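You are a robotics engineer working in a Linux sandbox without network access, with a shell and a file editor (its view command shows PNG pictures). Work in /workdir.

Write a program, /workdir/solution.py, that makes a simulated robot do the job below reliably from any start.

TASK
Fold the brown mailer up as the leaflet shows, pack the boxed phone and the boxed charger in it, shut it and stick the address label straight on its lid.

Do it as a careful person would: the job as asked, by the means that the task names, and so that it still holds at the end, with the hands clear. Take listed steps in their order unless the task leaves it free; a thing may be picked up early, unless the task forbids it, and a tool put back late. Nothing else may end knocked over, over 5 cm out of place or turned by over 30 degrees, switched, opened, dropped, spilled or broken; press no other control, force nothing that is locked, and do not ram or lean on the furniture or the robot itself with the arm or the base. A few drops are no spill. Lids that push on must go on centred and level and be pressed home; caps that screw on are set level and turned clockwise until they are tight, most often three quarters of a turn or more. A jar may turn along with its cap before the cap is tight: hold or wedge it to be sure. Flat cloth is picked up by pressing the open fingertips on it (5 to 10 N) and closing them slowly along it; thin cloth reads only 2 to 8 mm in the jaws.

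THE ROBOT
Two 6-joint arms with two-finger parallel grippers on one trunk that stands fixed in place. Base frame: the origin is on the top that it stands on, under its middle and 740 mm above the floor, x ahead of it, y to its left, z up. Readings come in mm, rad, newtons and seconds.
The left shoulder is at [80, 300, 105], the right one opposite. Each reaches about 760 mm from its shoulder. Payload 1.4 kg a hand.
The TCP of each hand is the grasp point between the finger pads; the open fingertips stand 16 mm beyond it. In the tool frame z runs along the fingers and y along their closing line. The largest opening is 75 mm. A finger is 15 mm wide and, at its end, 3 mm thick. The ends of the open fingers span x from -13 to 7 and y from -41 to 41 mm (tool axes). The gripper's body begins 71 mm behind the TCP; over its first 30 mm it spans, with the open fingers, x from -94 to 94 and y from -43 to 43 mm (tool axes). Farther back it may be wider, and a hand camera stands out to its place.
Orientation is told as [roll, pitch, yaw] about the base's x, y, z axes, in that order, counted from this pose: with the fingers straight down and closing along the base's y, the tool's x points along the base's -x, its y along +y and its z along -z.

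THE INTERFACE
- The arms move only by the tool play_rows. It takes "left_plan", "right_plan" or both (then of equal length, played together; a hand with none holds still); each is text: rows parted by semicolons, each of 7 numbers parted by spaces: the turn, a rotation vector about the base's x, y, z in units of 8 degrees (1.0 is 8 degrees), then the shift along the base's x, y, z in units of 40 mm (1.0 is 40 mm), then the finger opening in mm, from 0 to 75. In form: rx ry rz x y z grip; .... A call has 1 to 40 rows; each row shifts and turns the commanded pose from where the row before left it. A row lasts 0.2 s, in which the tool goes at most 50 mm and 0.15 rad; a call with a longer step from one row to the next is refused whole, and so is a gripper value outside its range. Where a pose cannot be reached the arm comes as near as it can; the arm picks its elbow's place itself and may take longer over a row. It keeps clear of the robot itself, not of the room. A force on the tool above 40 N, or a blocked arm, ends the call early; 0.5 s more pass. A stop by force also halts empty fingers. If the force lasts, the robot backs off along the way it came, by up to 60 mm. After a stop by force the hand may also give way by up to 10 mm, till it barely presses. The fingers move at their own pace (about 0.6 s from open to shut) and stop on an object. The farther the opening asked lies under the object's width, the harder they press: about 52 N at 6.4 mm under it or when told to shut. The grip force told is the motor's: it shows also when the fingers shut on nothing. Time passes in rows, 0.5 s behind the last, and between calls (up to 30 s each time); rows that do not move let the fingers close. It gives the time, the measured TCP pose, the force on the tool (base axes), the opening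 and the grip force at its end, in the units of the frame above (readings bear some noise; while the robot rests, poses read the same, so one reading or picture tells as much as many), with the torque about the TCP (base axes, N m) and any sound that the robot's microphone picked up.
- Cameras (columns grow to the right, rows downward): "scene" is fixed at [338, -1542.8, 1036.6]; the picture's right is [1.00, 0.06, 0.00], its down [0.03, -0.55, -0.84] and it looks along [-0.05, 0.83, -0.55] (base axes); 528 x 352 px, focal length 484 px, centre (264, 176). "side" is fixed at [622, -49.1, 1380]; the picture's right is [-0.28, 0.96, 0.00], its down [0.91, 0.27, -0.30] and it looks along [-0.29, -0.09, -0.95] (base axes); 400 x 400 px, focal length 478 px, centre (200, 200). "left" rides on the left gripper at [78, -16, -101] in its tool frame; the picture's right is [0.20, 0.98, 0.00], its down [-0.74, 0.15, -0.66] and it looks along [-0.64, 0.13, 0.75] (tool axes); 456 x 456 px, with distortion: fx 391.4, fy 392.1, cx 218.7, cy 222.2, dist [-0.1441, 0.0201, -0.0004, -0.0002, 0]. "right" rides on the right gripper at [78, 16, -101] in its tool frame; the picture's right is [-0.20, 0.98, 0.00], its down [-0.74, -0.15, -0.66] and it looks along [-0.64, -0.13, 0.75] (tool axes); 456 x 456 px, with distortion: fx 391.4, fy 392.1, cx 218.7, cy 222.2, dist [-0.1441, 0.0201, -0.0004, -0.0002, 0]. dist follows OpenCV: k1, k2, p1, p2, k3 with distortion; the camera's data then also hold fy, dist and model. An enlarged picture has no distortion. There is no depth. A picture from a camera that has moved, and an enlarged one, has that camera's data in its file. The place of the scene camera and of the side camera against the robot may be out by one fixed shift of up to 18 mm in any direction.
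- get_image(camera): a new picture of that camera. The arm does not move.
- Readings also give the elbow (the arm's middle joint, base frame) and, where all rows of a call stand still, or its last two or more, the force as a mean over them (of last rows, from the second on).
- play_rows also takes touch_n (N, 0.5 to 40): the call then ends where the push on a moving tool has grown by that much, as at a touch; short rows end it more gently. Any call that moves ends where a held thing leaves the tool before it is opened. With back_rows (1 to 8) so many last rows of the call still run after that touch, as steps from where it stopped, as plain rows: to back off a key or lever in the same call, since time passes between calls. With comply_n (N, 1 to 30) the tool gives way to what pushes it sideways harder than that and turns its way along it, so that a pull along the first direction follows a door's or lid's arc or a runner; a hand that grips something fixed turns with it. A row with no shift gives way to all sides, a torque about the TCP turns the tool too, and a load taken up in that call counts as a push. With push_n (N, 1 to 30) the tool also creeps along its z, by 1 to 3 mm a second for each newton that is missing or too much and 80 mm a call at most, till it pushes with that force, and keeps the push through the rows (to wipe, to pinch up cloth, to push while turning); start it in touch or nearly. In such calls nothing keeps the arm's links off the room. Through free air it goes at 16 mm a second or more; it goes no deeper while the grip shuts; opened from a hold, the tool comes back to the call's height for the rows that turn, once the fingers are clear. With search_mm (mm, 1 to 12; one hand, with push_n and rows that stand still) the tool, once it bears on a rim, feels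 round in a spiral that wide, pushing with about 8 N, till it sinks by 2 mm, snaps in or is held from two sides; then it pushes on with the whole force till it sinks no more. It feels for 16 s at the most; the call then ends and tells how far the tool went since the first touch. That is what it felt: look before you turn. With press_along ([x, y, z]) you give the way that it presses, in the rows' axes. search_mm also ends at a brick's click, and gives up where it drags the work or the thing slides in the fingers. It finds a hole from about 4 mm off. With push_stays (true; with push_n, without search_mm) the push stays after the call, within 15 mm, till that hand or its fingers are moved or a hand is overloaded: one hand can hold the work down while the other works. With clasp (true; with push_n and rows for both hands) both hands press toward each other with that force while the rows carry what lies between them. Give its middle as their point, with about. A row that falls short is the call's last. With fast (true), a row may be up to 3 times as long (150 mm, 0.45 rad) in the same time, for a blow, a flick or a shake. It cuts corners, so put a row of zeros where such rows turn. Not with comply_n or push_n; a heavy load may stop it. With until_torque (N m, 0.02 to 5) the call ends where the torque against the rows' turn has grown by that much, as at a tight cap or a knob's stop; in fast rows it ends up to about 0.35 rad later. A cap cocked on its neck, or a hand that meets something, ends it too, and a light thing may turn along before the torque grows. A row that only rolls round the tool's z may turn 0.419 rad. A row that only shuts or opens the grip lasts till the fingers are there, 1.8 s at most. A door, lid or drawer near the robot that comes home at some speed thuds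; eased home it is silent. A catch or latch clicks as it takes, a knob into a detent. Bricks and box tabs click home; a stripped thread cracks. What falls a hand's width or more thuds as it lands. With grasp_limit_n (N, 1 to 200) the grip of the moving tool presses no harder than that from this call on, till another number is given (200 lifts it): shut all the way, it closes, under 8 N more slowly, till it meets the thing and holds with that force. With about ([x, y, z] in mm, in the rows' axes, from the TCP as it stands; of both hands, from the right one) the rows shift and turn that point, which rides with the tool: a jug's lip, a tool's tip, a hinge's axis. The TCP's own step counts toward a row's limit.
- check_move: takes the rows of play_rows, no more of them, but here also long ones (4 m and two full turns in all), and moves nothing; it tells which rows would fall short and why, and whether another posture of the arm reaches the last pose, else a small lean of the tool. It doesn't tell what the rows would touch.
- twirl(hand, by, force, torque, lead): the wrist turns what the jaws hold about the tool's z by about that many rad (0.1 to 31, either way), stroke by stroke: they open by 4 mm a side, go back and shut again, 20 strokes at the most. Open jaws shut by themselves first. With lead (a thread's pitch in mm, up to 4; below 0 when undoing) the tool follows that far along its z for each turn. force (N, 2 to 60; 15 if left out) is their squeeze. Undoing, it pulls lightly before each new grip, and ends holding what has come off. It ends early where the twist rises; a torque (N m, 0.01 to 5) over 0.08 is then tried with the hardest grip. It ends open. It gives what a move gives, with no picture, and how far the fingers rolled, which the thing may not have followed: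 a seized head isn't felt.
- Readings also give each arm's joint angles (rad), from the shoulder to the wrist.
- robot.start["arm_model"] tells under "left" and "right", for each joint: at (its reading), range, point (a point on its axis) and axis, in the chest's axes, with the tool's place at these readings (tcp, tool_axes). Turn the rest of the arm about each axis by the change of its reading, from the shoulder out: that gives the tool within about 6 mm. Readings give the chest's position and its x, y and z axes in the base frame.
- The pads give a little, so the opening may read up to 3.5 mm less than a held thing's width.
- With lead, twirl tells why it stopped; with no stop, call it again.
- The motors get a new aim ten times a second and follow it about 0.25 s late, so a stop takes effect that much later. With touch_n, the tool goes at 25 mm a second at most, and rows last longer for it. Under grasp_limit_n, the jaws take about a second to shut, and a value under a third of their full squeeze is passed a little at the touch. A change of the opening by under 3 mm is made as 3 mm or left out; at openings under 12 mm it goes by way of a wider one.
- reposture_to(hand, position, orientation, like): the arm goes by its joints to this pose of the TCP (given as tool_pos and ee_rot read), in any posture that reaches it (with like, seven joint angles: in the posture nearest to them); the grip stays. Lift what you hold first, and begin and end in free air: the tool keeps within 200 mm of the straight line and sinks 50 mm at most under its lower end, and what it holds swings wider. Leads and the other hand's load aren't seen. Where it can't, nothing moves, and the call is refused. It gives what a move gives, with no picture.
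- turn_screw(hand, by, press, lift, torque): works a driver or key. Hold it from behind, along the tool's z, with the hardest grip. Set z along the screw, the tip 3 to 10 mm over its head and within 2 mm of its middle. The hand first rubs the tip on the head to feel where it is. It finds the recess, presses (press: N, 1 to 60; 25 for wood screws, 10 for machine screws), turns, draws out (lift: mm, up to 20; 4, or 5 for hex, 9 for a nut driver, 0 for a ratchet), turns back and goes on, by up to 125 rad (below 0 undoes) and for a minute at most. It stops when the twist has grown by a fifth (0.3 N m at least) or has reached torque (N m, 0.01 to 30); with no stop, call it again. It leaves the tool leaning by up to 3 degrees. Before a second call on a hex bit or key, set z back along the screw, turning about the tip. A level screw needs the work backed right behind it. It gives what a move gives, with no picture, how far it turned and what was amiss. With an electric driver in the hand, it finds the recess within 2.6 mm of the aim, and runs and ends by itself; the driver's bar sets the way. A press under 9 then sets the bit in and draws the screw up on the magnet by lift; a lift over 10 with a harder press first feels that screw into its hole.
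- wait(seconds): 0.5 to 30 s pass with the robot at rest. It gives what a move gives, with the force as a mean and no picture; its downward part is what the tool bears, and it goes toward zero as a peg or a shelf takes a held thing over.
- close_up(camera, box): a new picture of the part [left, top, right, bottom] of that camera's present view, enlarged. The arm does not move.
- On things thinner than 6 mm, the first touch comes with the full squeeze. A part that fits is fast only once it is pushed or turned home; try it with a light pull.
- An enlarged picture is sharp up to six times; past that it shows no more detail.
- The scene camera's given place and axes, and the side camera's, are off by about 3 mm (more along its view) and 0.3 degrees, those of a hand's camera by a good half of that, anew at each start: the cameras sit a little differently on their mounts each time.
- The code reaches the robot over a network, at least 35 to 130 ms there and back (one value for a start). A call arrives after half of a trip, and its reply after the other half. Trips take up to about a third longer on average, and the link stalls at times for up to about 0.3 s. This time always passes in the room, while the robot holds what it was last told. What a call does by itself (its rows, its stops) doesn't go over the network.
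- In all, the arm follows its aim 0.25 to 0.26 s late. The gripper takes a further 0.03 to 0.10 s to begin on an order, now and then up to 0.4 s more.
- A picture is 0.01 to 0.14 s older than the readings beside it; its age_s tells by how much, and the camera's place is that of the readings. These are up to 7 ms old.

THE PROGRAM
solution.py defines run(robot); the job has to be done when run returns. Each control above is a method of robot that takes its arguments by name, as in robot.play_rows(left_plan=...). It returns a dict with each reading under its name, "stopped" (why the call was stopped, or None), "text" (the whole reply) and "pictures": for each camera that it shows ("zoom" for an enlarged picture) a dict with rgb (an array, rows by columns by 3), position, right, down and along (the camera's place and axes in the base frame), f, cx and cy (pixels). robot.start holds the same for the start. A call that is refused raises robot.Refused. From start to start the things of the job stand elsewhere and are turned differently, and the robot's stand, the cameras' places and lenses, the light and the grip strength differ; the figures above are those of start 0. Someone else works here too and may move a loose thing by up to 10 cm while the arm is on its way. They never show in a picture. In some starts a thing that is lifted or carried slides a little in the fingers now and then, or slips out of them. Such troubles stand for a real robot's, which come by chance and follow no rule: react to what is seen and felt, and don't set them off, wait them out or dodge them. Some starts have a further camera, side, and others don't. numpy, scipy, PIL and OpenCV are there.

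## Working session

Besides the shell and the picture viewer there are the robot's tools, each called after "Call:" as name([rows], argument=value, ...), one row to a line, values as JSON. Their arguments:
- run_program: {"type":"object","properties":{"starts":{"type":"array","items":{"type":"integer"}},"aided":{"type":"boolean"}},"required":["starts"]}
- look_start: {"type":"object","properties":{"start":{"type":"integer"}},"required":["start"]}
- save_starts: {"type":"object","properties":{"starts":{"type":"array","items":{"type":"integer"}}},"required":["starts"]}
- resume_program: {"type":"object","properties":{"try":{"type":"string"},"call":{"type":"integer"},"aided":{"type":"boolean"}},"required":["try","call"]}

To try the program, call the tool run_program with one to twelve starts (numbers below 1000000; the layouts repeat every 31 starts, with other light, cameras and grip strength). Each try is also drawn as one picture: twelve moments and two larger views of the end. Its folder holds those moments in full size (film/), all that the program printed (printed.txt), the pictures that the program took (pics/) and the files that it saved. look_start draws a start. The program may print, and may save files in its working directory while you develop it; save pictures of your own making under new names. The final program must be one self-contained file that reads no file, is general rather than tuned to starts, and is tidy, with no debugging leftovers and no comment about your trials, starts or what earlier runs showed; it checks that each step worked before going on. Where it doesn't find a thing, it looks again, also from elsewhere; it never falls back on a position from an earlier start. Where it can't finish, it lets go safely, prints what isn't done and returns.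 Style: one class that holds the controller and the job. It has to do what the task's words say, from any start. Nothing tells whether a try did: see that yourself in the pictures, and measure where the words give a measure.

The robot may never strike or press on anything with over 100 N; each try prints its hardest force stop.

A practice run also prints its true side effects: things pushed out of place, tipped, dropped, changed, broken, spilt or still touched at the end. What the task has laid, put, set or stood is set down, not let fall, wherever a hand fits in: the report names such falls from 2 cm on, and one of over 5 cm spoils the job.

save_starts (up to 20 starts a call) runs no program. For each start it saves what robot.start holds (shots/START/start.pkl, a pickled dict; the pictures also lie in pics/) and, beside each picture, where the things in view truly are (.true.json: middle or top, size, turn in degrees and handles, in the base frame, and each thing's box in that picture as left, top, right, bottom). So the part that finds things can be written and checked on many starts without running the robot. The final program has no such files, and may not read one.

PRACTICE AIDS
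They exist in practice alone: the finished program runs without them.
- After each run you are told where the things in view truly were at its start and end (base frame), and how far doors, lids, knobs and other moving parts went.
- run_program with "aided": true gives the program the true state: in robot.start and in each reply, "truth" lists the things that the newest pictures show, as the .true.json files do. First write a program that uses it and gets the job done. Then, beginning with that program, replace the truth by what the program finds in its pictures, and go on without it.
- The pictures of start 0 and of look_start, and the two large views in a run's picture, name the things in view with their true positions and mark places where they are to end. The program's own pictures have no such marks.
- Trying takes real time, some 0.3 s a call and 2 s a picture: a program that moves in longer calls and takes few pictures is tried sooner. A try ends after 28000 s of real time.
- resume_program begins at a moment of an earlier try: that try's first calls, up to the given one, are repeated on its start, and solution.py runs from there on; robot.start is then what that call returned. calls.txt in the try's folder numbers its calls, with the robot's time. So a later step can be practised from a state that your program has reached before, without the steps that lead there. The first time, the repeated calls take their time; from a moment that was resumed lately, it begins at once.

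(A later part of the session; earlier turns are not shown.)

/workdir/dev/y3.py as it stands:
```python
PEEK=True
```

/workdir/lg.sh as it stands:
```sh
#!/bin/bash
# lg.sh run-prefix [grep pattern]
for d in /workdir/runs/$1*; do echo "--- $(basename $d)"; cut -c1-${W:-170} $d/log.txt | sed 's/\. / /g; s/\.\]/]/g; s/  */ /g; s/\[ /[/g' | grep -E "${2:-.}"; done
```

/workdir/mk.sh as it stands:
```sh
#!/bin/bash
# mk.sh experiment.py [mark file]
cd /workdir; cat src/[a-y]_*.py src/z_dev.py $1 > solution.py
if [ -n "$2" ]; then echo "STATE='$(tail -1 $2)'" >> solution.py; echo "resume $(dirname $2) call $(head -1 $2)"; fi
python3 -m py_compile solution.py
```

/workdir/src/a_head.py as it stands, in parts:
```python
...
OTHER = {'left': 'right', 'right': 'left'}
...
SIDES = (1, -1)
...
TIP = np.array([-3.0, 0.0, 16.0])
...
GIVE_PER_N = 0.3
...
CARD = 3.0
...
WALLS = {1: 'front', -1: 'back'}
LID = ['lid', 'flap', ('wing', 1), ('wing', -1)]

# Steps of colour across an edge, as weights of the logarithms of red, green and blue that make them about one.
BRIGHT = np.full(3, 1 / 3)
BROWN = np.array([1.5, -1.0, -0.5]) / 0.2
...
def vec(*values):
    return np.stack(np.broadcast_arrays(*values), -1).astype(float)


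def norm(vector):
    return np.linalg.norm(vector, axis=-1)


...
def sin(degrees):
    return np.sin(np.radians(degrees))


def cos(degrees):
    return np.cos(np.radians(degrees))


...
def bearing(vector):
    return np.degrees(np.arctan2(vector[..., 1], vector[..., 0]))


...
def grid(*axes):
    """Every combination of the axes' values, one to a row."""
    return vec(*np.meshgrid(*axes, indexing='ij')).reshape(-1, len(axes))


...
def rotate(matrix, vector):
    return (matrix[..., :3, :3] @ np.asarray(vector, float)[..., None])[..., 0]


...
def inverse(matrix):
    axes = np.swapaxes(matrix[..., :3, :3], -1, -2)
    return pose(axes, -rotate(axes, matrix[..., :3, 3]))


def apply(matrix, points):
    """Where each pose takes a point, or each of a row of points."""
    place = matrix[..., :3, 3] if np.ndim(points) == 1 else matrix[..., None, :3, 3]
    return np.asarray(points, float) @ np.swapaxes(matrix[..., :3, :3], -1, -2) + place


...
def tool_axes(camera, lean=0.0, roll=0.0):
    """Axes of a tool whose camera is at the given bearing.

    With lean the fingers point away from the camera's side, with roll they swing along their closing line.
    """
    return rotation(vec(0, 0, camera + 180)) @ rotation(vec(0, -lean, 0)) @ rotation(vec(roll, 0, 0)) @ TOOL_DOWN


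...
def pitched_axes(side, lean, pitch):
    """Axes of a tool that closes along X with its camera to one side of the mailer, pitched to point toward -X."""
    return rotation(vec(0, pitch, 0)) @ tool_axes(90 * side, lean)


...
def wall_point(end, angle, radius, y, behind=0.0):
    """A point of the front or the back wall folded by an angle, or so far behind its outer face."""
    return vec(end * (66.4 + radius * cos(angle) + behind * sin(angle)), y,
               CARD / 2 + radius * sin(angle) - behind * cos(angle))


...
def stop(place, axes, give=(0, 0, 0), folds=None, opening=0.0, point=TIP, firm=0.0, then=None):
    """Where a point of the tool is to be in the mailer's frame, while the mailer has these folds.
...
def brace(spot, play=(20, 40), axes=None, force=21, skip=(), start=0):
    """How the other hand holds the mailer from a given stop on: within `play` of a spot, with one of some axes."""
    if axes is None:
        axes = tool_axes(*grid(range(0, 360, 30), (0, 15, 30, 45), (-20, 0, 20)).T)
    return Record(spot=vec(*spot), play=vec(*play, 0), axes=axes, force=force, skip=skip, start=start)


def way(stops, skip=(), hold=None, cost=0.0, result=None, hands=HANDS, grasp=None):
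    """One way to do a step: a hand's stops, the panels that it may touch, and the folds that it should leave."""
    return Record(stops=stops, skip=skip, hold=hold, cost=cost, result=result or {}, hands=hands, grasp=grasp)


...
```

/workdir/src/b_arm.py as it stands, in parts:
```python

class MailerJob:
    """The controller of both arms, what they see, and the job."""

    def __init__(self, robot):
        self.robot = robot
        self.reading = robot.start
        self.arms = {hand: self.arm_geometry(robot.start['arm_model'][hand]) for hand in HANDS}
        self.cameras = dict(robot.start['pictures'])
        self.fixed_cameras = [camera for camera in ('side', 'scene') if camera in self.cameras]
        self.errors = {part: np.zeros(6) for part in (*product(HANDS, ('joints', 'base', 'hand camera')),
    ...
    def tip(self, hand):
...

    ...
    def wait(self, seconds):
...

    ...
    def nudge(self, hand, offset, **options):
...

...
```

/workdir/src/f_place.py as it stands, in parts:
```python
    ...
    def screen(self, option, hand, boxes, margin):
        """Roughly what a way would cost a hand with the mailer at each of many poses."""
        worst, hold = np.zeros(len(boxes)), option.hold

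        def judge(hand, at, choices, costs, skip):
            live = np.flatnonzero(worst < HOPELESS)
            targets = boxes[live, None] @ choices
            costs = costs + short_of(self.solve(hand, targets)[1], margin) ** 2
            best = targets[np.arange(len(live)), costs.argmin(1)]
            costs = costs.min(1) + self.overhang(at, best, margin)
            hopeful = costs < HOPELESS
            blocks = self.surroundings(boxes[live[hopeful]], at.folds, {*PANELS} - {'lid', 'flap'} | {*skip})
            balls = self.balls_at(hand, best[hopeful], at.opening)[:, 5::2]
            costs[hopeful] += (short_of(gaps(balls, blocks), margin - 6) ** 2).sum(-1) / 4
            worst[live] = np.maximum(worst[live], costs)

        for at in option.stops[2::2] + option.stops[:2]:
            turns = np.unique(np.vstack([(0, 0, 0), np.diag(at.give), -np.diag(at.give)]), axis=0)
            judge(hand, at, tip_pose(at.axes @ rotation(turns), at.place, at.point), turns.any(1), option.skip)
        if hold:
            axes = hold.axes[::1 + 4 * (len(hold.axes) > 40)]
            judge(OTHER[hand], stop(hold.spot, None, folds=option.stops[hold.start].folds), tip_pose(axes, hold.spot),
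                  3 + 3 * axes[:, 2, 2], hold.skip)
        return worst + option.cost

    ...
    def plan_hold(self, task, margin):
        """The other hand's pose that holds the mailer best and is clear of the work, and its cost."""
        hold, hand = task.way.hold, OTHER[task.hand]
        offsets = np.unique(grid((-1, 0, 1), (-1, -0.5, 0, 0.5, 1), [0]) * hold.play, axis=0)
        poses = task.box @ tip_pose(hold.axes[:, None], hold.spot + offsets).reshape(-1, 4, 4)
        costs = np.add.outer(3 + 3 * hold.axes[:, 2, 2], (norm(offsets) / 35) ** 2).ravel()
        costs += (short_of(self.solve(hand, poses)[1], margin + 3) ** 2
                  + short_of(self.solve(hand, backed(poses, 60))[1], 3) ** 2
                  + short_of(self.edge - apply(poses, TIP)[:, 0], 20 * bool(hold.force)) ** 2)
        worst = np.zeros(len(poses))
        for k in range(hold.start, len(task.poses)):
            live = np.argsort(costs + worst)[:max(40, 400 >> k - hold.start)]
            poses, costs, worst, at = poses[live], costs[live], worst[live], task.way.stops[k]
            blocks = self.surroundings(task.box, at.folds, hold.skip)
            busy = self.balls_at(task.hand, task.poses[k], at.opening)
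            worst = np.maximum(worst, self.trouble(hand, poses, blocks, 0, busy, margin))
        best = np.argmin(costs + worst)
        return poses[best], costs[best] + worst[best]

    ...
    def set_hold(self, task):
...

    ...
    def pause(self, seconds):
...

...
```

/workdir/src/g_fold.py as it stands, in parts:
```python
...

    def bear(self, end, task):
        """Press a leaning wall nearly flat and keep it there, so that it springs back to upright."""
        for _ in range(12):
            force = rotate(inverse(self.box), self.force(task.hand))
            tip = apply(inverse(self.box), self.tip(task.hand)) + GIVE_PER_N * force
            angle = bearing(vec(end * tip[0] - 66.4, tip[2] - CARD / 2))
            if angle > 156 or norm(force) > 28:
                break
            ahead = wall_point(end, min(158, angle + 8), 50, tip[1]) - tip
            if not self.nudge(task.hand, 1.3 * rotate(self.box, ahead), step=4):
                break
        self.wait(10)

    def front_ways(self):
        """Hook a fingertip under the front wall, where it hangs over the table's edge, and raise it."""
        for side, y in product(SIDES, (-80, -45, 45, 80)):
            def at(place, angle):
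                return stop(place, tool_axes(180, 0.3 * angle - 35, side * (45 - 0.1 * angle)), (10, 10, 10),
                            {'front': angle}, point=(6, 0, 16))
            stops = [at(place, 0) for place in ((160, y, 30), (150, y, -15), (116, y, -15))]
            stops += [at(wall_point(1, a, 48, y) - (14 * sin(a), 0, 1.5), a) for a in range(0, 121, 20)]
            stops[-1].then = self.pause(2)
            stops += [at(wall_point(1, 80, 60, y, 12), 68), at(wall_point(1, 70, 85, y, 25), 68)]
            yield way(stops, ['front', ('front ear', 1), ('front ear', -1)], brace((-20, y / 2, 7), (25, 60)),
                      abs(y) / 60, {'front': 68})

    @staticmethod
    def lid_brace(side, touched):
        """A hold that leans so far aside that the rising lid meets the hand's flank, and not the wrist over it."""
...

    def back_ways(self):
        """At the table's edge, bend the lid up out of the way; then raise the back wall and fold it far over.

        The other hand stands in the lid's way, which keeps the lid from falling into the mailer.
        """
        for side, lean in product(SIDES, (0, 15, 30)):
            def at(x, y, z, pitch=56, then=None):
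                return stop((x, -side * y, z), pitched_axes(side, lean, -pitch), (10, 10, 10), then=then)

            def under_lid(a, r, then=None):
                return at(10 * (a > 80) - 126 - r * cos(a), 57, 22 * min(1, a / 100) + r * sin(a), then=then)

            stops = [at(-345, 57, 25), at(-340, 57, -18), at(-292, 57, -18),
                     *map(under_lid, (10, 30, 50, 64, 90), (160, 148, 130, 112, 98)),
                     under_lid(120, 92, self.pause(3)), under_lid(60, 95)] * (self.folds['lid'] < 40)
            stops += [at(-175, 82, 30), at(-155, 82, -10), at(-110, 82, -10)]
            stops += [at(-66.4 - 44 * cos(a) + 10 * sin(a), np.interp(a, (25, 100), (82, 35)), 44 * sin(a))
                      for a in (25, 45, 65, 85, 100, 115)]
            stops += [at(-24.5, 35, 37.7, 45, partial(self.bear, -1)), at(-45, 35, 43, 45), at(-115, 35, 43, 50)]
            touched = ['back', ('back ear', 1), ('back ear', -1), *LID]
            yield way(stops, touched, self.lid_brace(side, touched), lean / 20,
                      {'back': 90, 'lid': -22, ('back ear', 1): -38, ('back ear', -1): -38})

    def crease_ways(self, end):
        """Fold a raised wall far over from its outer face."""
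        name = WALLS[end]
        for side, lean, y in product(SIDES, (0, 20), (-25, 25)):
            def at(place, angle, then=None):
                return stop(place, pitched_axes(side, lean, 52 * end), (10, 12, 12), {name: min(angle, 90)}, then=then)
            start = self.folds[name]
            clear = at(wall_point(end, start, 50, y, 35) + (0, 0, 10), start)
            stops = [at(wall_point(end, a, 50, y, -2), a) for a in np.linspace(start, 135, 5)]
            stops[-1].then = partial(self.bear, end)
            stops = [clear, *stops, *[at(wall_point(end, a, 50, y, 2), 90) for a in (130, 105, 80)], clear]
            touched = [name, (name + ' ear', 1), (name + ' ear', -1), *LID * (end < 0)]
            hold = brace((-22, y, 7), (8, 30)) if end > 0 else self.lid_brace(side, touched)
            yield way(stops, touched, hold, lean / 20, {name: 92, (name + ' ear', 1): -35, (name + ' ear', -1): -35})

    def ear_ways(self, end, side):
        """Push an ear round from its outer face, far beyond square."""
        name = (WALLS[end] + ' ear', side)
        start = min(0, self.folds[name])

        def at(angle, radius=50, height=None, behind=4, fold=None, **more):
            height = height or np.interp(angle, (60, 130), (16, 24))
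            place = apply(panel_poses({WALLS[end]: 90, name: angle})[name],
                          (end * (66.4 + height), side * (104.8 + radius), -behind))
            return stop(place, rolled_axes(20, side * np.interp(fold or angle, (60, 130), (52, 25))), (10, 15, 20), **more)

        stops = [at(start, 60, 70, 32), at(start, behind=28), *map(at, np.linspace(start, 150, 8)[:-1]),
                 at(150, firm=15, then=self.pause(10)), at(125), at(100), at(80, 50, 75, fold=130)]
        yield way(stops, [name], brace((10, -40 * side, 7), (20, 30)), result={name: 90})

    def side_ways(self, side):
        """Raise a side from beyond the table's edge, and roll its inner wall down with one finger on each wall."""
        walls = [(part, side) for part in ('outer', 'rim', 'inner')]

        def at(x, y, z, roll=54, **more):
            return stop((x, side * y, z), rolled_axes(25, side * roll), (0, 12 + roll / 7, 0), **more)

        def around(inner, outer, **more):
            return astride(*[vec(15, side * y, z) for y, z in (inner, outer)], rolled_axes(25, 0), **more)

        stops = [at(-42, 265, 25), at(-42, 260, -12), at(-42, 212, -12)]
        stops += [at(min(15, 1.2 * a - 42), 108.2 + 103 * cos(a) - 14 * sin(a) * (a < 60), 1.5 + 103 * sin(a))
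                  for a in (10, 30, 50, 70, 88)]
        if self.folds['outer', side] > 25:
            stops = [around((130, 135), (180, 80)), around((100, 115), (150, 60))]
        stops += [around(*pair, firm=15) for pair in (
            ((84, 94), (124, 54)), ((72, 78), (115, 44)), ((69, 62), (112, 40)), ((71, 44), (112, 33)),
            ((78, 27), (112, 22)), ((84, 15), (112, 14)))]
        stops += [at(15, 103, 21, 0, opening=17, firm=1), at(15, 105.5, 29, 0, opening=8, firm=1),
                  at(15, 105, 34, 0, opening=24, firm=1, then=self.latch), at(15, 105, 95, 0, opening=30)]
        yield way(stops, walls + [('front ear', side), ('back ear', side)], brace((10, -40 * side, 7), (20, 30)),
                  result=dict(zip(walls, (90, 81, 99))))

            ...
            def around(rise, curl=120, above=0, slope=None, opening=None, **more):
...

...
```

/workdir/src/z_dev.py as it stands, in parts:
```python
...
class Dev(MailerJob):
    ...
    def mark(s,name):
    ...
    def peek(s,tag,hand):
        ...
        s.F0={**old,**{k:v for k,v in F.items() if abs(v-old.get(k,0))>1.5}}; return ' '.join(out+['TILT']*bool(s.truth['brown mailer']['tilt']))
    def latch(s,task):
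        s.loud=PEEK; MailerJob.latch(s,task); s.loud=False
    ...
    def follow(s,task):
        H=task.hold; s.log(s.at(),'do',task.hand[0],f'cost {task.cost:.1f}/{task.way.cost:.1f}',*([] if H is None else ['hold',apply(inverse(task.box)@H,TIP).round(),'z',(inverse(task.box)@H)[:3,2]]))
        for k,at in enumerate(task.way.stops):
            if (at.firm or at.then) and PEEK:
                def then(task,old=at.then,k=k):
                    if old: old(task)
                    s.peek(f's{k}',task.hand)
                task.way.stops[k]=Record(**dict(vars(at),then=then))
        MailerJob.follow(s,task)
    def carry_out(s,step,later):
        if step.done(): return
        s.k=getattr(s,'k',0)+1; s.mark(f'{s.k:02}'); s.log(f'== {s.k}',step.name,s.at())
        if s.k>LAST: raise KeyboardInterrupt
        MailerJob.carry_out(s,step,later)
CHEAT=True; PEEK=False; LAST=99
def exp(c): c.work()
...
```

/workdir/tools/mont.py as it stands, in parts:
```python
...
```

```bash
cd /workdir && cp -r src old/src_ctx6 && python3 - <<'E'
import re
p='src/g_fold.py'; s=open(p).read()
a=s.index("    @staticmethod\n    def lid_brace"); b=s.index("    def crease_ways")
s=s[:a]+'''    def back_ways(self):
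        """Hook a fingertip under the flap, where it hangs over the table's edge, and raise lid and back wall as one.

        A lid that has given way at its own crease stands clear, and the fingertip goes under the wall itself.
        """
        radius, aside = (224, 57) if self.folds['lid'] < 35 else (44, 82)
        for side, lean in product(SIDES, (0, 15, 30)):
            def at(place, angle):
                return stop(place, pitched_axes(side, lean, -56), (10, 10, 10), {'back': angle})
            y = -side * aside
            stops = [at((-66.4 - radius - out, y, z), 0) for out, z in ((58, 28), (48, -15), (0, -15))]
            stops += [at(wall_point(-1, a, radius, y, 2), a) for a in range(5, 111, 15)]
            stops[-1].then = self.pause(3)
            stops += [at(wall_point(-1, 85, radius, y, 5), 85), at(wall_point(-1, 65, radius + 10, y, 40), 62)]
            yield way(stops, BACK, LID_BRACE, lean / 20, {'back': 62})

'''+s[b:]
s=s.replace('''            touched = [name, (name + ' ear', 1), (name + ' ear', -1), *LID * (end < 0)]
            hold = brace((-22, y, 7), (8, 30)) if end > 0 else self.lid_brace(side, touched)
            yield way(stops, touched, hold, lean / 20, {name: 92, (name + ' ear', 1): -35, (name + ' ear', -1): -35})
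''','''            touched, hold = (FRONT, brace((-22, y, 7), (8, 30))) if end > 0 else (BACK, LID_BRACE)
            result = dict(zip(touched, (92, -38, -38, -28)))
            yield way(stops, touched, hold, lean / 20, result)
''')
s=s.replace('''yield way(stops, ['front', ('front ear', 1), ('front ear', -1)], brace((-20, y / 2, 7), (25, 60)),
                      abs(y) / 60, {'front': 68})''','''yield way(stops, FRONT, brace((-20, y / 2, 7), (25, 60)), abs(y) / 60, {'front': 62})''')
s=s.replace('''            ((84, 94), (124, 54)), ((72, 78), (115, 44)), ((69, 62), (112, 40)), ((71, 44), (112, 33)),
            ((78, 27), (112, 22)), ((84, 15), (112, 14)))]
''','''            ((84, 94), (124, 54)), ((78, 76), (115, 42)), ((82, 62), (112, 36)), ((85, 50), (112, 32)))]
        stops[-1].then = self.pause(3)
        stops += [around(*pair, firm=15) for pair in (((80, 34), (112, 26)), ((84, 15), (112, 14)))]
''')
open(p,'w').write(s)
p='src/a_head.py'; s=open(p).read()
s=s.replace('''LID = ['lid', 'flap', ('wing', 1), ('wing', -1)]
''','''LID = ['lid', 'flap', ('wing', 1), ('wing', -1)]
FRONT = ['front', ('front ear', 1), ('front ear', -1)]
BACK = ['back', ('back ear', 1), ('back ear', -1), *LID]
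''')
s=s.replace("tool_axes(*grid(range(0, 360, 30), (0, 15, 30, 45), (-20, 0, 20)).T)","tool_axes(*grid(range(0, 360, 30), (0, 12, 24, 36), (-14, 0, 14)).T)")
s=s.replace('''class MailerJob:
''','''# This hold stands in the rising lid's way, which bends the lid back and leaves the mailer open to the hands.
LID_BRACE = brace((33, 0, 7), (5, 30), pitched_axes(*grid(SIDES, (0, 12), [14]).T), skip=BACK)


class MailerJob:
''')
open(p,'w').write(s)
p='src/f_place.py'; s=open(p).read()
s=s.replace("3 + 3 * axes[:, 2, 2], hold.skip)","15 + 15 * axes[:, 2, 2], hold.skip)").replace("3 + 3 * hold.axes[:, 2, 2]","15 + 15 * hold.axes[:, 2, 2]")
open(p,'w').write(s)
p='src/z_dev.py'; s=open(p).read()
s=s.replace("    def latch(s,task):","""    def set_hold(s,task):
        MailerJob.set_hold(s,task); h=OTHER[task.hand]; d=rotate(inverse(s.box),s.tip(h)-apply(task.hold,TIP))
        if norm(d[:2])>3.5: s.peek(f'hold skid {d.round()}',h)
    def latch(s,task):""")
open(p,'w').write(s)
E
export OMP_NUM_THREADS=1; (python3 tools/sim.py 2 | cut -c1-400) & python3 tools/sim.py 3 | cut -c1-400; wait; echo "PEEK=True; LAST=9" > dev/y3.py; ./mk.sh dev/y3.py runs/066_start2/mark_02.txt
```

```text
resume runs/066_start2 call 73Traceback (most recent call last):
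  File "/workdir/tools/sim.py", line 23, in <module>
    try: c.work()
         ~~~~~~^^
  File "SRC", line 1530, in work
  File "/workdir/tools/sim.py", line 19, in carry_out
    s.name=''.join(w[:4] for w in step.name.split() if w not in('the','a','an','in','on','wall'))[-8:]; MailerJob.carry_out(s,step,later)
                                                                                                        ~~~~~~~~~~~~~~~~~~~^^^^^^^^^^^^^^
  File "SRC", line 1512, in carry_out
  File "SRC", line 1487, in <lambda>
  File "SRC", line 1256, in back_ways
NameError: name 'LID_BRACE' is not defined
Traceback (most recent call last):
  File "/workdir/tools/sim.py", line 23, in <module>
    try: c.work()
         ~~~~~~^^
  File "SRC", line 1530, in work
  File "/workdir/tools/sim.py", line 19, in carry_out
    s.name=''.join(w[:4] for w in step.name.split() if w not in('the','a','an','in','on','wall'))[-8:]; MailerJob.carry_out(s,step,later)
                                                                                                        ~~~~~~~~~~~~~~~~~~~^^^^^^^^^^^^^^
  File "SRC", line 1512, in carry_out
  File "SRC", line 1487, in <lambda>
  File "SRC", line 1256, in back_ways
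NameError: name 'LID_BRACE' is not defined
```

```bash
cd /workdir && grep -n "LID_BRACE" src/*.py | cut -c1-150; cat tools/off.py | cut -c1-200; grep -n "^class" src/a_head.py
```

```text
src/g_fold.py:48:            yield way(stops, BACK, LID_BRACE, lean / 20, {'back': 62})
src/g_fold.py:61:            touched, hold = (FRONT, brace((-22, y, 7), (8, 30))) if end > 0 else (BACK, LID_BRACE)
import glob,pickle,sys,os,json,time
exec(compile(''.join(open(f).read() for f in sorted(glob.glob('/workdir/src/[a-y]_*.py'))),'SRC','exec'))
np.set_printoptions(precision=1, suppress=True, linewidth=200)
sys.path.insert(0,'/workdir/tools')
from mont import mont
class Fake:
    def __init__(s,k): s.start=pickle.load(open(f'/workdir/shots/{k}/start.pkl','rb'))
def truth(s):
    th={}
    for c in ['scene','side','left','right']:
        for t in json.load(open(f'/workdir/shots/{s}/pics/000_{c}.true.json'))['things']: th[t['name']]=t
    return th
```

```bash
cd /workdir && tail -5 src/a_head.py; head -3 src/b_arm.py; cat >> src/a_head.py <<'E'
# This hold stands in the rising lid's way, which bends the lid back and leaves the mailer open to the hands.
LID_BRACE = brace((33, 0, 7), (5, 30), pitched_axes(*grid(SIDES, (0, 12), [14]).T), skip=BACK)


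E
export OMP_NUM_THREADS=1; (python3 tools/sim.py 2 | cut -c1-400) & python3 tools/sim.py 3 | cut -c1-400; wait; echo "PEEK=True; LAST=9" > dev/y3.py; ./mk.sh dev/y3.py runs/066_start2/mark_02.txt
```

```text
def hidden(eye, rays, balls):
    """Whether each ray from an eye meets a ball."""
    distance = norm(balls[..., :3] - eye)
    width = np.where(distance > 1.5 * balls[..., 3], (balls[..., 3] + 5) / distance, 0)
    return (unit(balls[..., :3] - eye) @ unit(rays).T > np.sqrt(short_of(width ** 2, 1))[..., None]).any(-2)


class MailerJob:
3 35s Cr[375 -152 27] raisfron:l1 Cr[330 -32 107] raisback:r2 creaback:r0 Cr[315 -122 147] creafron:r1 foldear:l0 foldear:l2 rollside:l1 Cr[315 -32 -153] foldear:r0 foldear:r2 rollside:r2 foldflap:l1 Cr[300 -32 167] foldwing:r0 foldwing:l1 packphon:r1 packchar:r0 Cr[300 -32 117] Cl[375 58 47] shutlid:l4 sticlabe:l0
2 38s Cl[401 -198 29] raisfron:l1 Cr[341 -18 99] raisback:r2 creaback:r0 Cr[326 -108 149] creafron:r1 foldear:l0 foldear:l2 rollside:l1 Cr[311 -18 -151] foldear:r0 foldear:r2 rollside:r3 Cr[266 -18 -171] foldflap:l0 foldwing:r1 foldwing:l5 packphon:r1 Cr[281 -48 -121] Cr[371 -48 -41] packchar:r1 shutlid:r4 sticlabe:r0
resume runs/066_start2 call 73
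```

Call:
resume_program(try="066_start2", call=73, aided=true)

```text
start 2: the program ran to its end; ended at 747 s after 349 calls; force stops 2, the hardest at 40 N; side effects: none; picture: runs/067_start2/film.png
truly, at the start (base frame, mm): brown mailer middle [251.0, -228.0, 2.0], turned 119.0 degrees; boxed phone middle [312.0, -614.0, 9.0], turned -166.0 degrees; brown mailer inside top [247.0, -230.0, 3.0], turned 119.0 degrees; boxed charger middle [173.0, -538.0, 10.0], turned 15.0 degrees; address label middle [240.0, 167.0, 75.0], turned 74.0 degrees; brown mailer left front ear middle [401.0, -298.0, 2.0], turned to -0.0 degrees (shut 90.0, open 0.0); brown mailer left outer wall middle [319.0, -350.0, 2.0], turned to 0.0 degrees (shut 90.0, open 0.0); brown mailer left wall top middle [336.0, -380.0, 2.0], turned to 0.0 degrees (shut 90.0, open 0.0); brown mailer left inner wall middle [353.0, -410.0, 2.0], turned to 0.0 degrees (shut 90.0, open 0.0); brown mailer front wall middle [336.0, -180.0, 2.0], turned to 0.0 degrees (shut 90.0, open 0.0); brown mailer left back ear middle [232.0, -393.0, 2.0], turned to 0.0 degrees (shut 90.0, open 0.0); label feeder middle [204.0, 177.0, 38.0], turned 74.0 degrees; brown mailer back wall middle [165.0, -276.0, 2.0], turned to -0.0 degrees (shut 90.0, open 0.0); brown mailer right front ear middle [269.0, -63.0, 2.0], turned to -0.0 degrees (shut 90.0, open 0.0); brown mailer right outer wall middle [182.0, -105.0, 2.0], turned to 0.0 degrees (shut 90.0, open 0.0); brown mailer left lid wing middle [138.0, -429.0, 2.0], turned to 0.0 degrees (shut 90.0, open 0.0)
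truly, at the end (base frame, mm): brown mailer middle [332.0, -131.0, 2.0], turned -66.0 degrees; boxed phone middle [312.0, -614.0, 9.0], turned -166.0 degrees; brown mailer inside top [335.0, -129.0, 3.0], turned -66.0 degrees; boxed charger middle [173.0, -538.0, 10.0], turned 15.0 degrees; address label middle [240.0, 167.0, 75.0], turned 74.0 degrees; brown mailer right lid wing middle [488.0, -194.0, 115.0], turned to 0.7 degrees (shut 90.0, open 0.0); brown mailer left lid wing middle [392.0, 27.0, 115.0], turned to 0.1 degrees (shut 90.0, open 0.0); brown mailer right inner wall middle [379.0, -240.0, 69.0], turned to 73.1 degrees (shut 90.0, open 0.0); label feeder middle [204.0, 177.0, 38.0], turned 74.0 degrees; brown mailer right wall top middle [391.0, -266.0, 55.0], turned to 34.0 degrees (shut 90.0, open 0.0); brown mailer lid middle [439.0, -84.0, 114.0], turned to -31.1 degrees (shut 90.0, open 0.0); brown mailer tuck flap middle [501.0, -57.0, 173.0], turned to -31.7 degrees (shut 90.0, open 0.0); brown mailer right front ear middle [337.0, -243.0, 35.0], turned to 89.7 degrees (shut 90.0, open 0.0); brown mailer right back ear middle [413.0, -212.0, 36.0], turned to 86.6 degrees (shut 90.0, open 0.0); brown mailer left back ear middle [358.0, 23.0, 29.0], turned to -30.9 degrees (shut 90.0, open 0.0); brown mailer right outer wall middle [383.0, -248.0, 26.0], turned to 51.8 degrees (shut 90.0, open 0.0)
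truly, parts that move: brown mailer left front ear turns from 90 (shut) to 0 (open) degrees: -0 at the start, -73.7 to -0 on the way, -39.7 at the end; brown mailer left outer wall turns from 90 (shut) to 0 (open) degrees: 0 at the start, 0 to 1.3 on the way, 0.7 at the end; brown mailer left wall top turns from 90 (shut) to 0 (open) degrees: 0 at the start, -0.1 to 0 on the way, -0.1 at the end; brown mailer left inner wall turns from 90 (shut) to 0 (open) degrees: 0 at the start, -0.1 to 0 on the way, -0.1 at the end; brown mailer front wall turns from 90 (shut) to 0 (open) degrees: 0 at the start, 0 to 159.7 on the way, 83.9 at the end; brown mailer left back ear turns from 90 (shut) to 0 (open) degrees: 0 at the start, -70 to 0.1 on the way, -30.9 at the end; brown mailer back wall turns from 90 (shut) to 0 (open) degrees: -0 at the start, -0.1 to 158.5 on the way, 81.5 at the end; brown mailer right front ear turns from 90 (shut) to 0 (open) degrees: -0 at the start, -73.7 to 160.1 on the way, 89.7 at the end
```

```bash
cd /workdir && ./lg.sh 067
```

```text
--- 067_start2
== 3 raise the back wall #74 161s
#74 161s carry r[83 -55 36] to [313 -201 -103]
 T#84 185s [307 -205 -103] err [-0 4 1] 
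#84 185s do l cost 3.1/0.8 hold [33 -0 7] z [-0.2 0 -1 ]
 #92 215s s10 l[7 58 215] lag[1 -1 -2] F[-4 -4 -2] w0 back=103 lid=9 flap=3
 T#97 226s [307 -204 -103] back=55(+7)
== 4 crease the back wall #98 227s
#98 227s do l cost 0.4/0.0 hold [33 -0 7] z [-0.2 0 -1 ]
 >> #105 242s the left forearm leant on something, up to 6 N
 >> #108 246s stopped in row 2 (right hand): the force on the tool passed its limit at 40 N
 #110 257s s5 l[-24 25 32] lag[-0 -0 0] F[-3 4 5] w0 box[11 -2 -1] back=134 lid=-20 flap=-36
 T#115 265s [303 -214 -104] err [4 10 1] back=70(+22) lid=-9(-19) flap=-32(+34) be+=-0(-38) be-=-1(-37)
#115 265s do l cost 0.4/0.0 hold [33 0 7] z [-0.2 -0 -1 ]
 >> #125 282s stopped in row 3 (right hand): the force on the tool passed its limit at 40 N
 #127 293s s5 l[-18 22 30] lag[0 -0 -0] F[-8 2 6] w0 box[6 -0 -1] be-=-22 back=143 lid=-31 be+=-22
 T#134 304s [301 -220 -105] err [2 6 1] back=78(+14) lid=-14(-14) be+=-11(-27) be-=-11(-27)
#134 304s do l cost 0.4/0.0 hold [33 0 7] z [-0.2 -0 -1 ]
 #147 333s s5 l[-12 21 18] lag[9 4 -8] F[-19 -1 12] w0 be-=-70 back=158 lid=-53 be+=-70
 T#152 341s [300 -222 -105] back=89 lid=-27 be+=-39 be-=-39
== 5 crease the front wall #153 342s
#153 342s do r cost 2.9/0.0 hold [-22 25 7] z [0 0.6 -0.8]
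 #164 377s s5 r[13 26 19] lag[-1 -1 -2] F[12 1 10] w0 box[-9 7 -1] fe-=-74 front=160 back=86 fe+=-74
 T#169 389s [301 -214 -106] err [-1 -8 1] front=95 back=85 fe+=-42 fe-=-42
== 6 fold an ear in #170 392s
#170 392s carry r[63 -55 36] to [331 -124 -156]
 T#180 412s [332 -126 -156] front=90(+5) be-=-31(-8)
#180 412s do r cost 0.2/0.0 hold [10 -40 7] z [0 0 -1]
 #185 424s hold skid [5 2 -4] l[15 -38 3] lag[-5 -2 4] F[-1 2 19] w0 front=83
 #191 448s s9 r[35 63 25] lag[4 1 1] F[-1 1 0] w0 box[-3 -3 2] fe-=-39 fe+=160
 T#199 464s [334 -122 -154] err [-2 -4 -2] front=82(+8) fe+=96(-6)
== 7 fold an ear in #200 465s
#200 465s do r cost 0.5/0.0 hold [10 -40 7] z [0 0 -1]
 #211 498s s9 r[-37 64 26] lag[-2 1 2] F[3 -0 0] w0 back=80 lid=-29 be+=146
 T#217 511s [335 -123 -154] be+=87
== 8 roll a side wall in #218 512s
#218 512s do r cost 0.4/0.0 hold [10 -40 7] z [0 0 -1]
 #228 536s s8 r[15 104 75] lag[5 3 -4] F[-2 1 4] w56 fe+=107 o+=92 r+=29 i+=12 be+=101
 #231 539s s9 r[15 95 60] lag[4 7 -6] F[1 -2 3] w50 fe+=101 r+=60 be+=98
 #235 541s s10 r[15 96 49] lag[3 9 -11] F[3 2 11] w39 r+=63 i+=42
 >> #236 543s stopped in row 2 (right hand): the held thing left the tool
 #239 548s s11 r[14 99 40] lag[3 7 -7] F[-1 1 7] w32 fe+=91 o+=88 r+=56 i+=84 be+=90
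 #242 550s s12 r[15 96 28] lag[3 5 0] F[0 -2 -1] w32 r+=51 i+=100
 #245 552s s13 r[14 97 14] lag[6 7 -2] F[-2 -2 5] w28 i+=109
 >> #247 555s stopped in row 1 (right hand): the held thing left the tool
 #249 556s s14 r[16 102 21] lag[-0 2 1] F[0 -2 -3] w17 back=82 o+=90 i+=119
 #253 558s s15 r[18 104 26] lag[-3 1 4] F[-2 -0 -11] w9 box[4 0 -2] r+=59 i+=120 TILT
 #258 564s mv r[17 103 33] lag[-2 3 2] F[-1 -1 0] w15 box[3 1 -1] r+=51 i+=118
 #260 567s mv r[13 104 18] lag[2 1 -2] F[7 -2 4] w8 box[3 1 -1] r+=58 i+=121
 #262 568s mv r[13 104 19] lag[2 2 -2] F[-0 -0 1] w20 r+=54 i+=118
 #264 570s mv r[15 101 32] lag[-1 4 2] F[0 -1 -1] w20 r+=50 i+=114
 #266 572s mv r[15 103 33] lag[-1 2 2] F[-1 -0 -0] w15 box[3 1 -1] i+=120
 #268 574s mv r[13 104 20] lag[2 2 -3] F[0 -2 4] w15 r+=52
 #270 575s mv r[13 103 18] lag[1 2 -2] F[0 -1 3] w20 
 #272 577s mv r[16 101 32] lag[-1 4 2] F[-0 -0 -4] w20 r+=48 i+=116
 #274 580s mv r[16 104 33] lag[-1 1 1] F[-1 0 -0] w10 box[3 1 -1] r+=55 i+=121
 #276 583s mv r[13 105 21] lag[1 0 -4] F[4 -1 9] w9 r+=60
 #278 585s mv r[13 105 21] lag[2 1 -4] F[-0 -1 2] w20 be-=-31 r+=54 i+=117
 #280 586s mv r[15 102 32] lag[-1 4 2] F[0 -1 -3] w20 r+=51 i+=113
 #282 587s mv r[15 102 33] lag[-1 3 2] F[0 -1 -2] w30 i+=108
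 #283 587s s16 r[15 102 33] lag[-1 3 2] F[0 -1 -2] w30 
 T#289 596s [334 -125 -155] fe+=90(+6) o+=52(+38) r+=34(+47) i+=72(+27)
#289 596s do r cost -0.0/0.0 hold [10 -40 7] z [0 0 -1]
 #298 612s s2 r[14 102 75] lag[0 3 -1] F[-3 3 -1] w57 o+=77 i+=58
 #301 615s s3 r[14 97 58] lag[2 -1 2] F[-2 4 -0] w50 o+=81 i+=66
 #304 617s s4 r[14 96 49] lag[3 1 -1] F[-1 2 2] w40 o+=88 r+=38 i+=80 be+=89
 #308 622s s5 r[15 98 42] lag[4 2 -4] F[-0 0 3] w32 r+=45 i+=94
 #310 624s s6 r[16 94 28] lag[2 3 -1] F[-3 1 2] w32 r+=47 i+=104
 #313 626s s7 r[14 97 14] lag[3 6 -3] F[1 -2 3] w27 r+=50 i+=112
 >> #314 628s stopped in row 3 (right hand): the held thing left the tool
 #317 630s s8 r[17 102 19] lag[-2 2 2] F[2 -1 -4] w16 box[3 1 -1] back=82 o+=90 r+=52 i+=120
 #321 633s s9 r[19 105 25] lag[-4 1 4] F[1 -1 -10] w9 box[4 1 -1] r+=59 TILT
 #324 636s mv r[16 104 34] lag[-2 1 0] F[0 -0 -0] w15 box[2 2 -1] r+=51
 #326 639s mv r[12 106 20] lag[2 -1 -3] F[1 -0 8] w10 box[2 2 -1] r+=58
 #328 640s mv r[11 104 20] lag[3 1 -4] F[0 -0 0] w20 box[2 2 -1] r+=53 i+=118
 #330 642s mv r[15 103 33] lag[-0 2 1] F[1 -1 -4] w20 box[2 2 -1] r+=49 i+=114
 #332 644s mv r[15 104 34] lag[-0 1 1] F[-1 -0 -3] w16 box[2 2 -1] i+=118
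 #334 647s mv r[12 105 19] lag[2 -0 -2] F[1 -1 2] w12 box[2 2 -1] r+=54 i+=122
 #336 648s mv r[12 104 19] lag[2 1 -2] F[2 -1 1] w20 box[2 2 -1] r+=51 i+=118
 #338 650s mv r[16 103 33] lag[-1 2 1] F[-0 -2 -3] w20 box[2 2 -1] r+=48 i+=115
 #340 652s mv r[16 106 34] lag[-1 -1 0] F[-1 0 -0] w10 box[2 2 -1] r+=55 i+=121
 #342 655s mv r[14 105 24] lag[-0 -0 -7] F[5 -0 23] w8 box[2 2 -1] r+=59
 #344 657s mv r[14 105 27] lag[1 0 -10] F[-0 -0 2] w20 box[2 2 -1] r+=54 i+=116
 #346 659s mv r[15 103 35] lag[-0 2 -0] F[0 -2 -1] w20 box[2 2 -1] r+=49
 #348 660s mv r[14 103 36] lag[-0 2 -1] F[-1 -1 -0] w30 box[2 2 -1] i+=107
 #349 660s s10 r[14 103 36] lag[-0 2 -1] F[-1 -1 -0] w30 box[2 2 -1]
 T#356 671s [333 -128 -156] err [1 3 1] o+=52(+38) r+=34(+47) i+=73(+26)
#356 671s do r cost -0.0/0.0 hold [10 -40 7] z [0 0 -1]
 #361 680s hold skid [3 -3 -8] l[13 -43 -1] lag[-3 3 8] F[-3 -2 18] w0 
 #365 687s s2 r[13 104 75] lag[0 0 -1] F[-2 4 1] w56 o+=76 i+=59
 #367 689s s3 r[14 98 58] lag[1 -1 0] F[-3 4 0] w50 o+=81 i+=64
 #369 691s s4 r[14 97 51] lag[1 -1 -1] F[-2 3 2] w40 o+=87 r+=37 i+=78 be+=89
 #372 696s s5 r[14 97 42] lag[2 0 -2] F[-2 3 2] w32 o+=90 r+=45 i+=94 be+=91
 #374 698s s6 r[15 95 31] lag[1 1 -2] F[-2 0 1] w32 r+=47 i+=102 be+=89
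 #377 700s s7 r[15 98 14] lag[2 3 -3] F[-0 -1 3] w28 r+=50 i+=111
 >> #378 702s stopped in row 3 (right hand): the held thing left the tool
 #382 705s s8 r[18 102 21] lag[-3 2 0] F[3 0 -3] w16 box[3 1 0] i+=120
 #386 708s s9 r[19 105 26] lag[-5 1 4] F[2 -0 -9] w9 box[3 1 -1] back=83 r+=59 TILT
 #391 713s mv r[16 105 34] lag[-1 1 0] F[2 -1 -0] w13 box[2 2 0] r+=51
 #393 716s mv r[13 106 20] lag[2 -0 -4] F[1 0 5] w10 box[2 2 0] r+=58
 #395 717s mv r[12 105 20] lag[2 1 -4] F[-0 -0 0] w20 box[2 2 0] r+=53 i+=118
 #397 719s mv r[15 103 33] lag[-1 3 1] F[2 -2 -1] w20 box[2 2 0] r+=50 i+=114
 #399 722s mv r[15 104 33] lag[-1 2 1] F[-1 -0 -0] w17 box[2 2 0] i+=117
 #401 724s mv r[13 105 20] lag[2 1 -4] F[-0 -1 5] w14 box[2 2 0] r+=53 i+=121
 #403 726s mv r[13 104 20] lag[2 2 -4] F[-2 -1 1] w20 box[2 2 0] r+=51 i+=118
 #405 727s mv r[16 103 33] lag[-1 3 2] F[-1 -2 -3] w20 box[2 2 0] r+=48 i+=115
 #407 730s mv r[16 106 33] lag[-1 -0 2] F[1 -0 -0] w10 box[2 2 0] r+=57 i+=121
 #409 732s mv r[13 106 21] lag[1 -0 -5] F[4 -0 11] w9 box[2 2 0] r+=60 i+=120
 #411 734s mv r[13 105 22] lag[2 1 -5] F[1 -0 0] w20 box[2 2 0] r+=54 i+=117
 #413 736s mv r[15 103 34] lag[-1 3 0] F[-0 -1 -3] w20 box[2 2 0] r+=50 i+=113
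 #415 736s mv r[15 103 34] lag[-1 3 0] F[0 -1 -2] w30 box[2 2 0] i+=108
 #416 736s s10 r[15 103 34] lag[-1 3 0] F[0 -1 -2] w30 box[2 2 0]
 T#422 746s [332 -131 -156] err [1 3 0] o+=52(+38) r+=34(+47) i+=73(+26)
EXC RuntimeError('it failed three times') exp:1644>work:1534>carry_out:1642>carry_out:1515>require:302
end #422 746s real 670 cpu 13
```

```bash
cd /workdir && python3 - <<'E'
p='src/g_fold.py'; s=open(p).read()
a=s.index("    def bear("); b=s.index("    def front_ways")
s=s[:a]+'''    def bear(self, end, radius, task):
        """Press a leaning wall nearly flat and keep it there, so that it springs back to upright."""
        for _ in range(14):
            force = rotate(inverse(self.box), self.force(task.hand))
            tip = apply(inverse(self.box), self.tip(task.hand)) + GIVE_PER_N * force
            angle = bearing(vec(end * tip[0] - 66.4, tip[2] - CARD / 2))
            if angle > 156 or norm(force) > 34:
                break
            ahead = wall_point(end, min(158, angle + 7), radius, tip[1]) - tip
            if not self.nudge(task.hand, 1.2 * rotate(self.box, ahead), step=4):
                break
        self.wait(10)

'''+s[b:]
a=s.index("    def crease_ways("); b=s.index("    def ear_ways")
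s=s[:a]+'''    def crease_ways(self, end):
        """Fold a raised wall far over from its outer face."""
        name, radius = WALLS[end], 55 - 5 * end
        for side, lean, y in product(SIDES, (0, 20), (-25, 25)):
            def at(angle, behind, fold=90, then=None):
                return stop(wall_point(end, angle, radius, y, behind), pitched_axes(side, lean, 52 * end), (10, 12, 12),
                            {name: min(angle, fold)}, then=then)
            start = self.folds[name]
            stops = [at(start + 10, 45, start), *[at(angle, -2) for angle in np.linspace(start, 135, 5)]]
            stops[-1].then = partial(self.bear, end, radius)
            stops += [at(130, 2), at(105, 2), at(80, 2), at(80, 30)]
            touched, hold = (FRONT, brace((-22, y, 7), (8, 30))) if end > 0 else (BACK, LID_BRACE)
            yield way(stops, touched, hold, lean / 20, dict(zip(touched, (92, -38, -38, -28))))

'''+s[b:]
a=s.index("        stops = [at(-42, 265, 25)"); b=s.index("        stops += [at(15, 103, 21, 0")
s=s[:a]+'''        stops = [at(x, 92, z) for x in (34, -34) for z in (82, 48, 82)]
        stops += [at(-42, 265, 30), at(-42, 260, -12), at(-42, 212, -12)]
        stops += [at(min(15, 1.2 * a - 42), 108.2 + 103 * cos(a) - 14 * sin(a) * (a < 60), 1.5 + 103 * sin(a))
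                  for a in (10, 30, 50, 70, 88)]
        if self.folds['outer', side] > 25:
            stops = [around((130, 135), (180, 80)), around((100, 115), (150, 60))]
        stops += [around(*pair, firm=15) for pair in (
            ((84, 94), (124, 54)), ((72, 78), (115, 44)), ((69, 62), (112, 40)), ((73, 48), (112, 35)),
            ((80, 34), (112, 28)), ((84, 15), (112, 14)))]
'''+s[b:]
open(p,'w').write(s)
p='src/z_dev.py'; s=open(p).read()
s=s.replace("    def latch(s,task):","""    def bear(s,*a):
        s.loud=PEEK>1; MailerJob.bear(s,*a); s.loud=False
    def latch(s,task):""").replace("if (at.firm or at.then) and PEEK:","if (at.firm or at.then or at.place[2]==48) and PEEK:")
s=s.replace("        MailerJob.carry_out(s,step,later)\n","        s.tries=0; MailerJob.carry_out(s,step,later)\n").replace("        H=task.hold; s.log","        s.tries+=1\n        if s.tries>TRIES: raise KeyboardInterrupt\n        H=task.hold; s.log").replace("CHEAT=True; PEEK=False;","CHEAT=True; PEEK=False; TRIES=9;")
s=s.replace("s.k=getattr(s,'k',0)+1; s.mark(f'{s.k:02}')","s.mark(f'{getattr(s,\"k\",0)+1:02}'); s.k=getattr(s,'k',0)+1")
open(p,'w').write(s)
E
echo "PEEK=2; TRIES=1" > dev/y3.py; ./mk.sh dev/y3.py runs/067_start2/mark_04.txt
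```

```text
resume runs/067_start2 call 98
```

Call:
resume_program(try="067_start2", call=98, aided=true)

```text
start 2: the program ran to its end; ended at 269 s after 22 calls; force stops 1, the hardest at 40 N; side effects: none; picture: runs/068_start2/film.png
truly, at the start (base frame, mm): brown mailer middle [251.0, -228.0, 2.0], turned 119.0 degrees; boxed phone middle [312.0, -614.0, 9.0], turned -166.0 degrees; brown mailer inside top [247.0, -230.0, 3.0], turned 119.0 degrees; boxed charger middle [173.0, -538.0, 10.0], turned 15.0 degrees; address label middle [240.0, 167.0, 75.0], turned 74.0 degrees; brown mailer left front ear middle [401.0, -298.0, 2.0], turned to -0.0 degrees (shut 90.0, open 0.0); brown mailer left outer wall middle [319.0, -350.0, 2.0], turned to 0.0 degrees (shut 90.0, open 0.0); brown mailer left wall top middle [336.0, -380.0, 2.0], turned to 0.0 degrees (shut 90.0, open 0.0); brown mailer left inner wall middle [353.0, -410.0, 2.0], turned to 0.0 degrees (shut 90.0, open 0.0); brown mailer front wall middle [336.0, -180.0, 2.0], turned to 0.0 degrees (shut 90.0, open 0.0); brown mailer left back ear middle [232.0, -393.0, 2.0], turned to 0.0 degrees (shut 90.0, open 0.0); label feeder middle [204.0, 177.0, 38.0], turned 74.0 degrees; brown mailer back wall middle [165.0, -276.0, 2.0], turned to -0.0 degrees (shut 90.0, open 0.0); brown mailer right front ear middle [269.0, -63.0, 2.0], turned to -0.0 degrees (shut 90.0, open 0.0); brown mailer right outer wall middle [182.0, -105.0, 2.0], turned to 0.0 degrees (shut 90.0, open 0.0); brown mailer left lid wing middle [138.0, -429.0, 2.0], turned to 0.0 degrees (shut 90.0, open 0.0)
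truly, at the end (base frame, mm): brown mailer middle [305.0, -212.0, 2.0], turned -13.0 degrees; boxed phone middle [312.0, -614.0, 9.0], turned -166.0 degrees; brown mailer inside top [306.0, -208.0, 3.0], turned -13.0 degrees; boxed charger middle [173.0, -538.0, 10.0], turned 15.0 degrees; address label middle [240.0, 167.0, 75.0], turned 74.0 degrees; label feeder middle [204.0, 177.0, 38.0], turned 74.0 degrees; brown mailer right front ear middle [417.0, -322.0, 28.0], turned to 0.0 degrees (shut 90.0, open 0.0); brown mailer right lid wing middle [449.0, -125.0, 120.0], turned to 0.1 degrees (shut 90.0, open 0.0); brown mailer front wall middle [286.0, -291.0, 29.0], turned to 60.5 degrees (shut 90.0, open 0.0); brown mailer lid middle [332.0, -98.0, 118.0], turned to -10.8 degrees (shut 90.0, open 0.0); brown mailer tuck flap middle [344.0, -45.0, 192.0], turned to -24.8 degrees (shut 90.0, open 0.0); brown mailer right outer wall middle [441.0, -244.0, 2.0], turned to 0.1 degrees (shut 90.0, open 0.0); brown mailer right wall top middle [475.0, -252.0, 2.0], turned to -0.1 degrees (shut 90.0, open 0.0); brown mailer right back ear middle [454.0, -166.0, 29.0], turned to -5.5 degrees (shut 90.0, open 0.0); brown mailer back wall middle [322.0, -137.0, 32.0], turned to 72.1 degrees (shut 90.0, open 0.0); brown mailer right inner wall middle [508.0, -260.0, 2.0], turned to -0.1 degrees (shut 90.0, open 0.0)
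truly, parts that move: brown mailer left front ear turns from 90 (shut) to 0 (open) degrees: -0 at the start, -0 to -0 on the way, 0 at the end; brown mailer left outer wall turns from 90 (shut) to 0 (open) degrees: 0 at the start, 0 to 0.5 on the way, 0.5 at the end; brown mailer left wall top turns from 90 (shut) to 0 (open) degrees: 0 at the start, 0 to 0 on the way, -0 at the end; brown mailer left inner wall turns from 90 (shut) to 0 (open) degrees: 0 at the start, 0 to 0 on the way, -0 at the end; brown mailer front wall turns from 90 (shut) to 0 (open) degrees: 0 at the start, 0 to 89.6 on the way, 60.5 at the end; brown mailer left back ear turns from 90 (shut) to 0 (open) degrees: 0 at the start, -16.5 to 0.1 on the way, -5.5 at the end; brown mailer back wall turns from 90 (shut) to 0 (open) degrees: -0 at the start, -0.1 to 142.7 on the way, 72.1 at the end; brown mailer right front ear turns from 90 (shut) to 0 (open) degrees: -0 at the start, -0 to -0 on the way, 0 at the end
```

```bash
cd /workdir && ./lg.sh 068
```

```text
--- 068_start2
== 5 crease the back wall #99 228s
#99 228s do l cost 0.4/0.0 hold [33 -0 7] z [-0.2 0 -1 ]
 #108 244s mv l[-24 22 37] lag[13 3 6] F[-16 -5 6] w0 be-=-5 back=137 lid=-22 flap=-24 be+=-5
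 #110 246s mv l[-19 21 33] lag[20 4 9] F[-24 -5 8] w0 be-=-16 back=143 lid=-28 be+=-16
 >> #111 247s stopped in row 3 (right hand): the force on the tool passed its limit at 40 N
 #112 247s mv l[-18 22 37] lag[0 0 0] F[-2 3 6] w0 box[8 -0 -0] be-=-9 back=137 lid=-24 be+=-9
 #114 257s s5 l[-18 22 37] lag[-0 0 0] F[-3 3 5] w0 box[8 -0 -0]
 T#120 268s [305 -212 -103] err [2 8 0] back=72(+20) lid=-11(-17) flap=-25(+26) be+=-6(-32) be-=-6(-32)
EXC KeyboardInterrupt() exp:1647>work:1533>carry_out:1645>carry_out:1526>follow:1632
end #120 268s real 40 cpu 1
```

```bash
cd /workdir && python3 - <<'E'
p='src/g_fold.py'; s=open(p).read()
s=s.replace("def bear(self, end, radius, task):","def bear(self, end, task):").replace("partial(self.bear, end, radius)","partial(self.bear, end)")
s=s.replace('''            ahead = wall_point(end, min(158, angle + 7), radius, tip[1]) - tip
            if not self.nudge(task.hand, 1.2 * rotate(self.box, ahead), step=4):
''','''            along, across = vec(end * cos(angle), 0, sin(angle)), vec(-end * sin(angle), 0, cos(angle))
            ahead = min(7, 160 - angle) * across + np.clip(force @ along / 2, -4, 4) * along
            if not self.nudge(task.hand, rotate(self.box, ahead), step=4):
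''')
open(p,'w').write(s)
E
./mk.sh dev/y3.py runs/067_start2/mark_04.txt
```

```text
resume runs/067_start2 call 98
```

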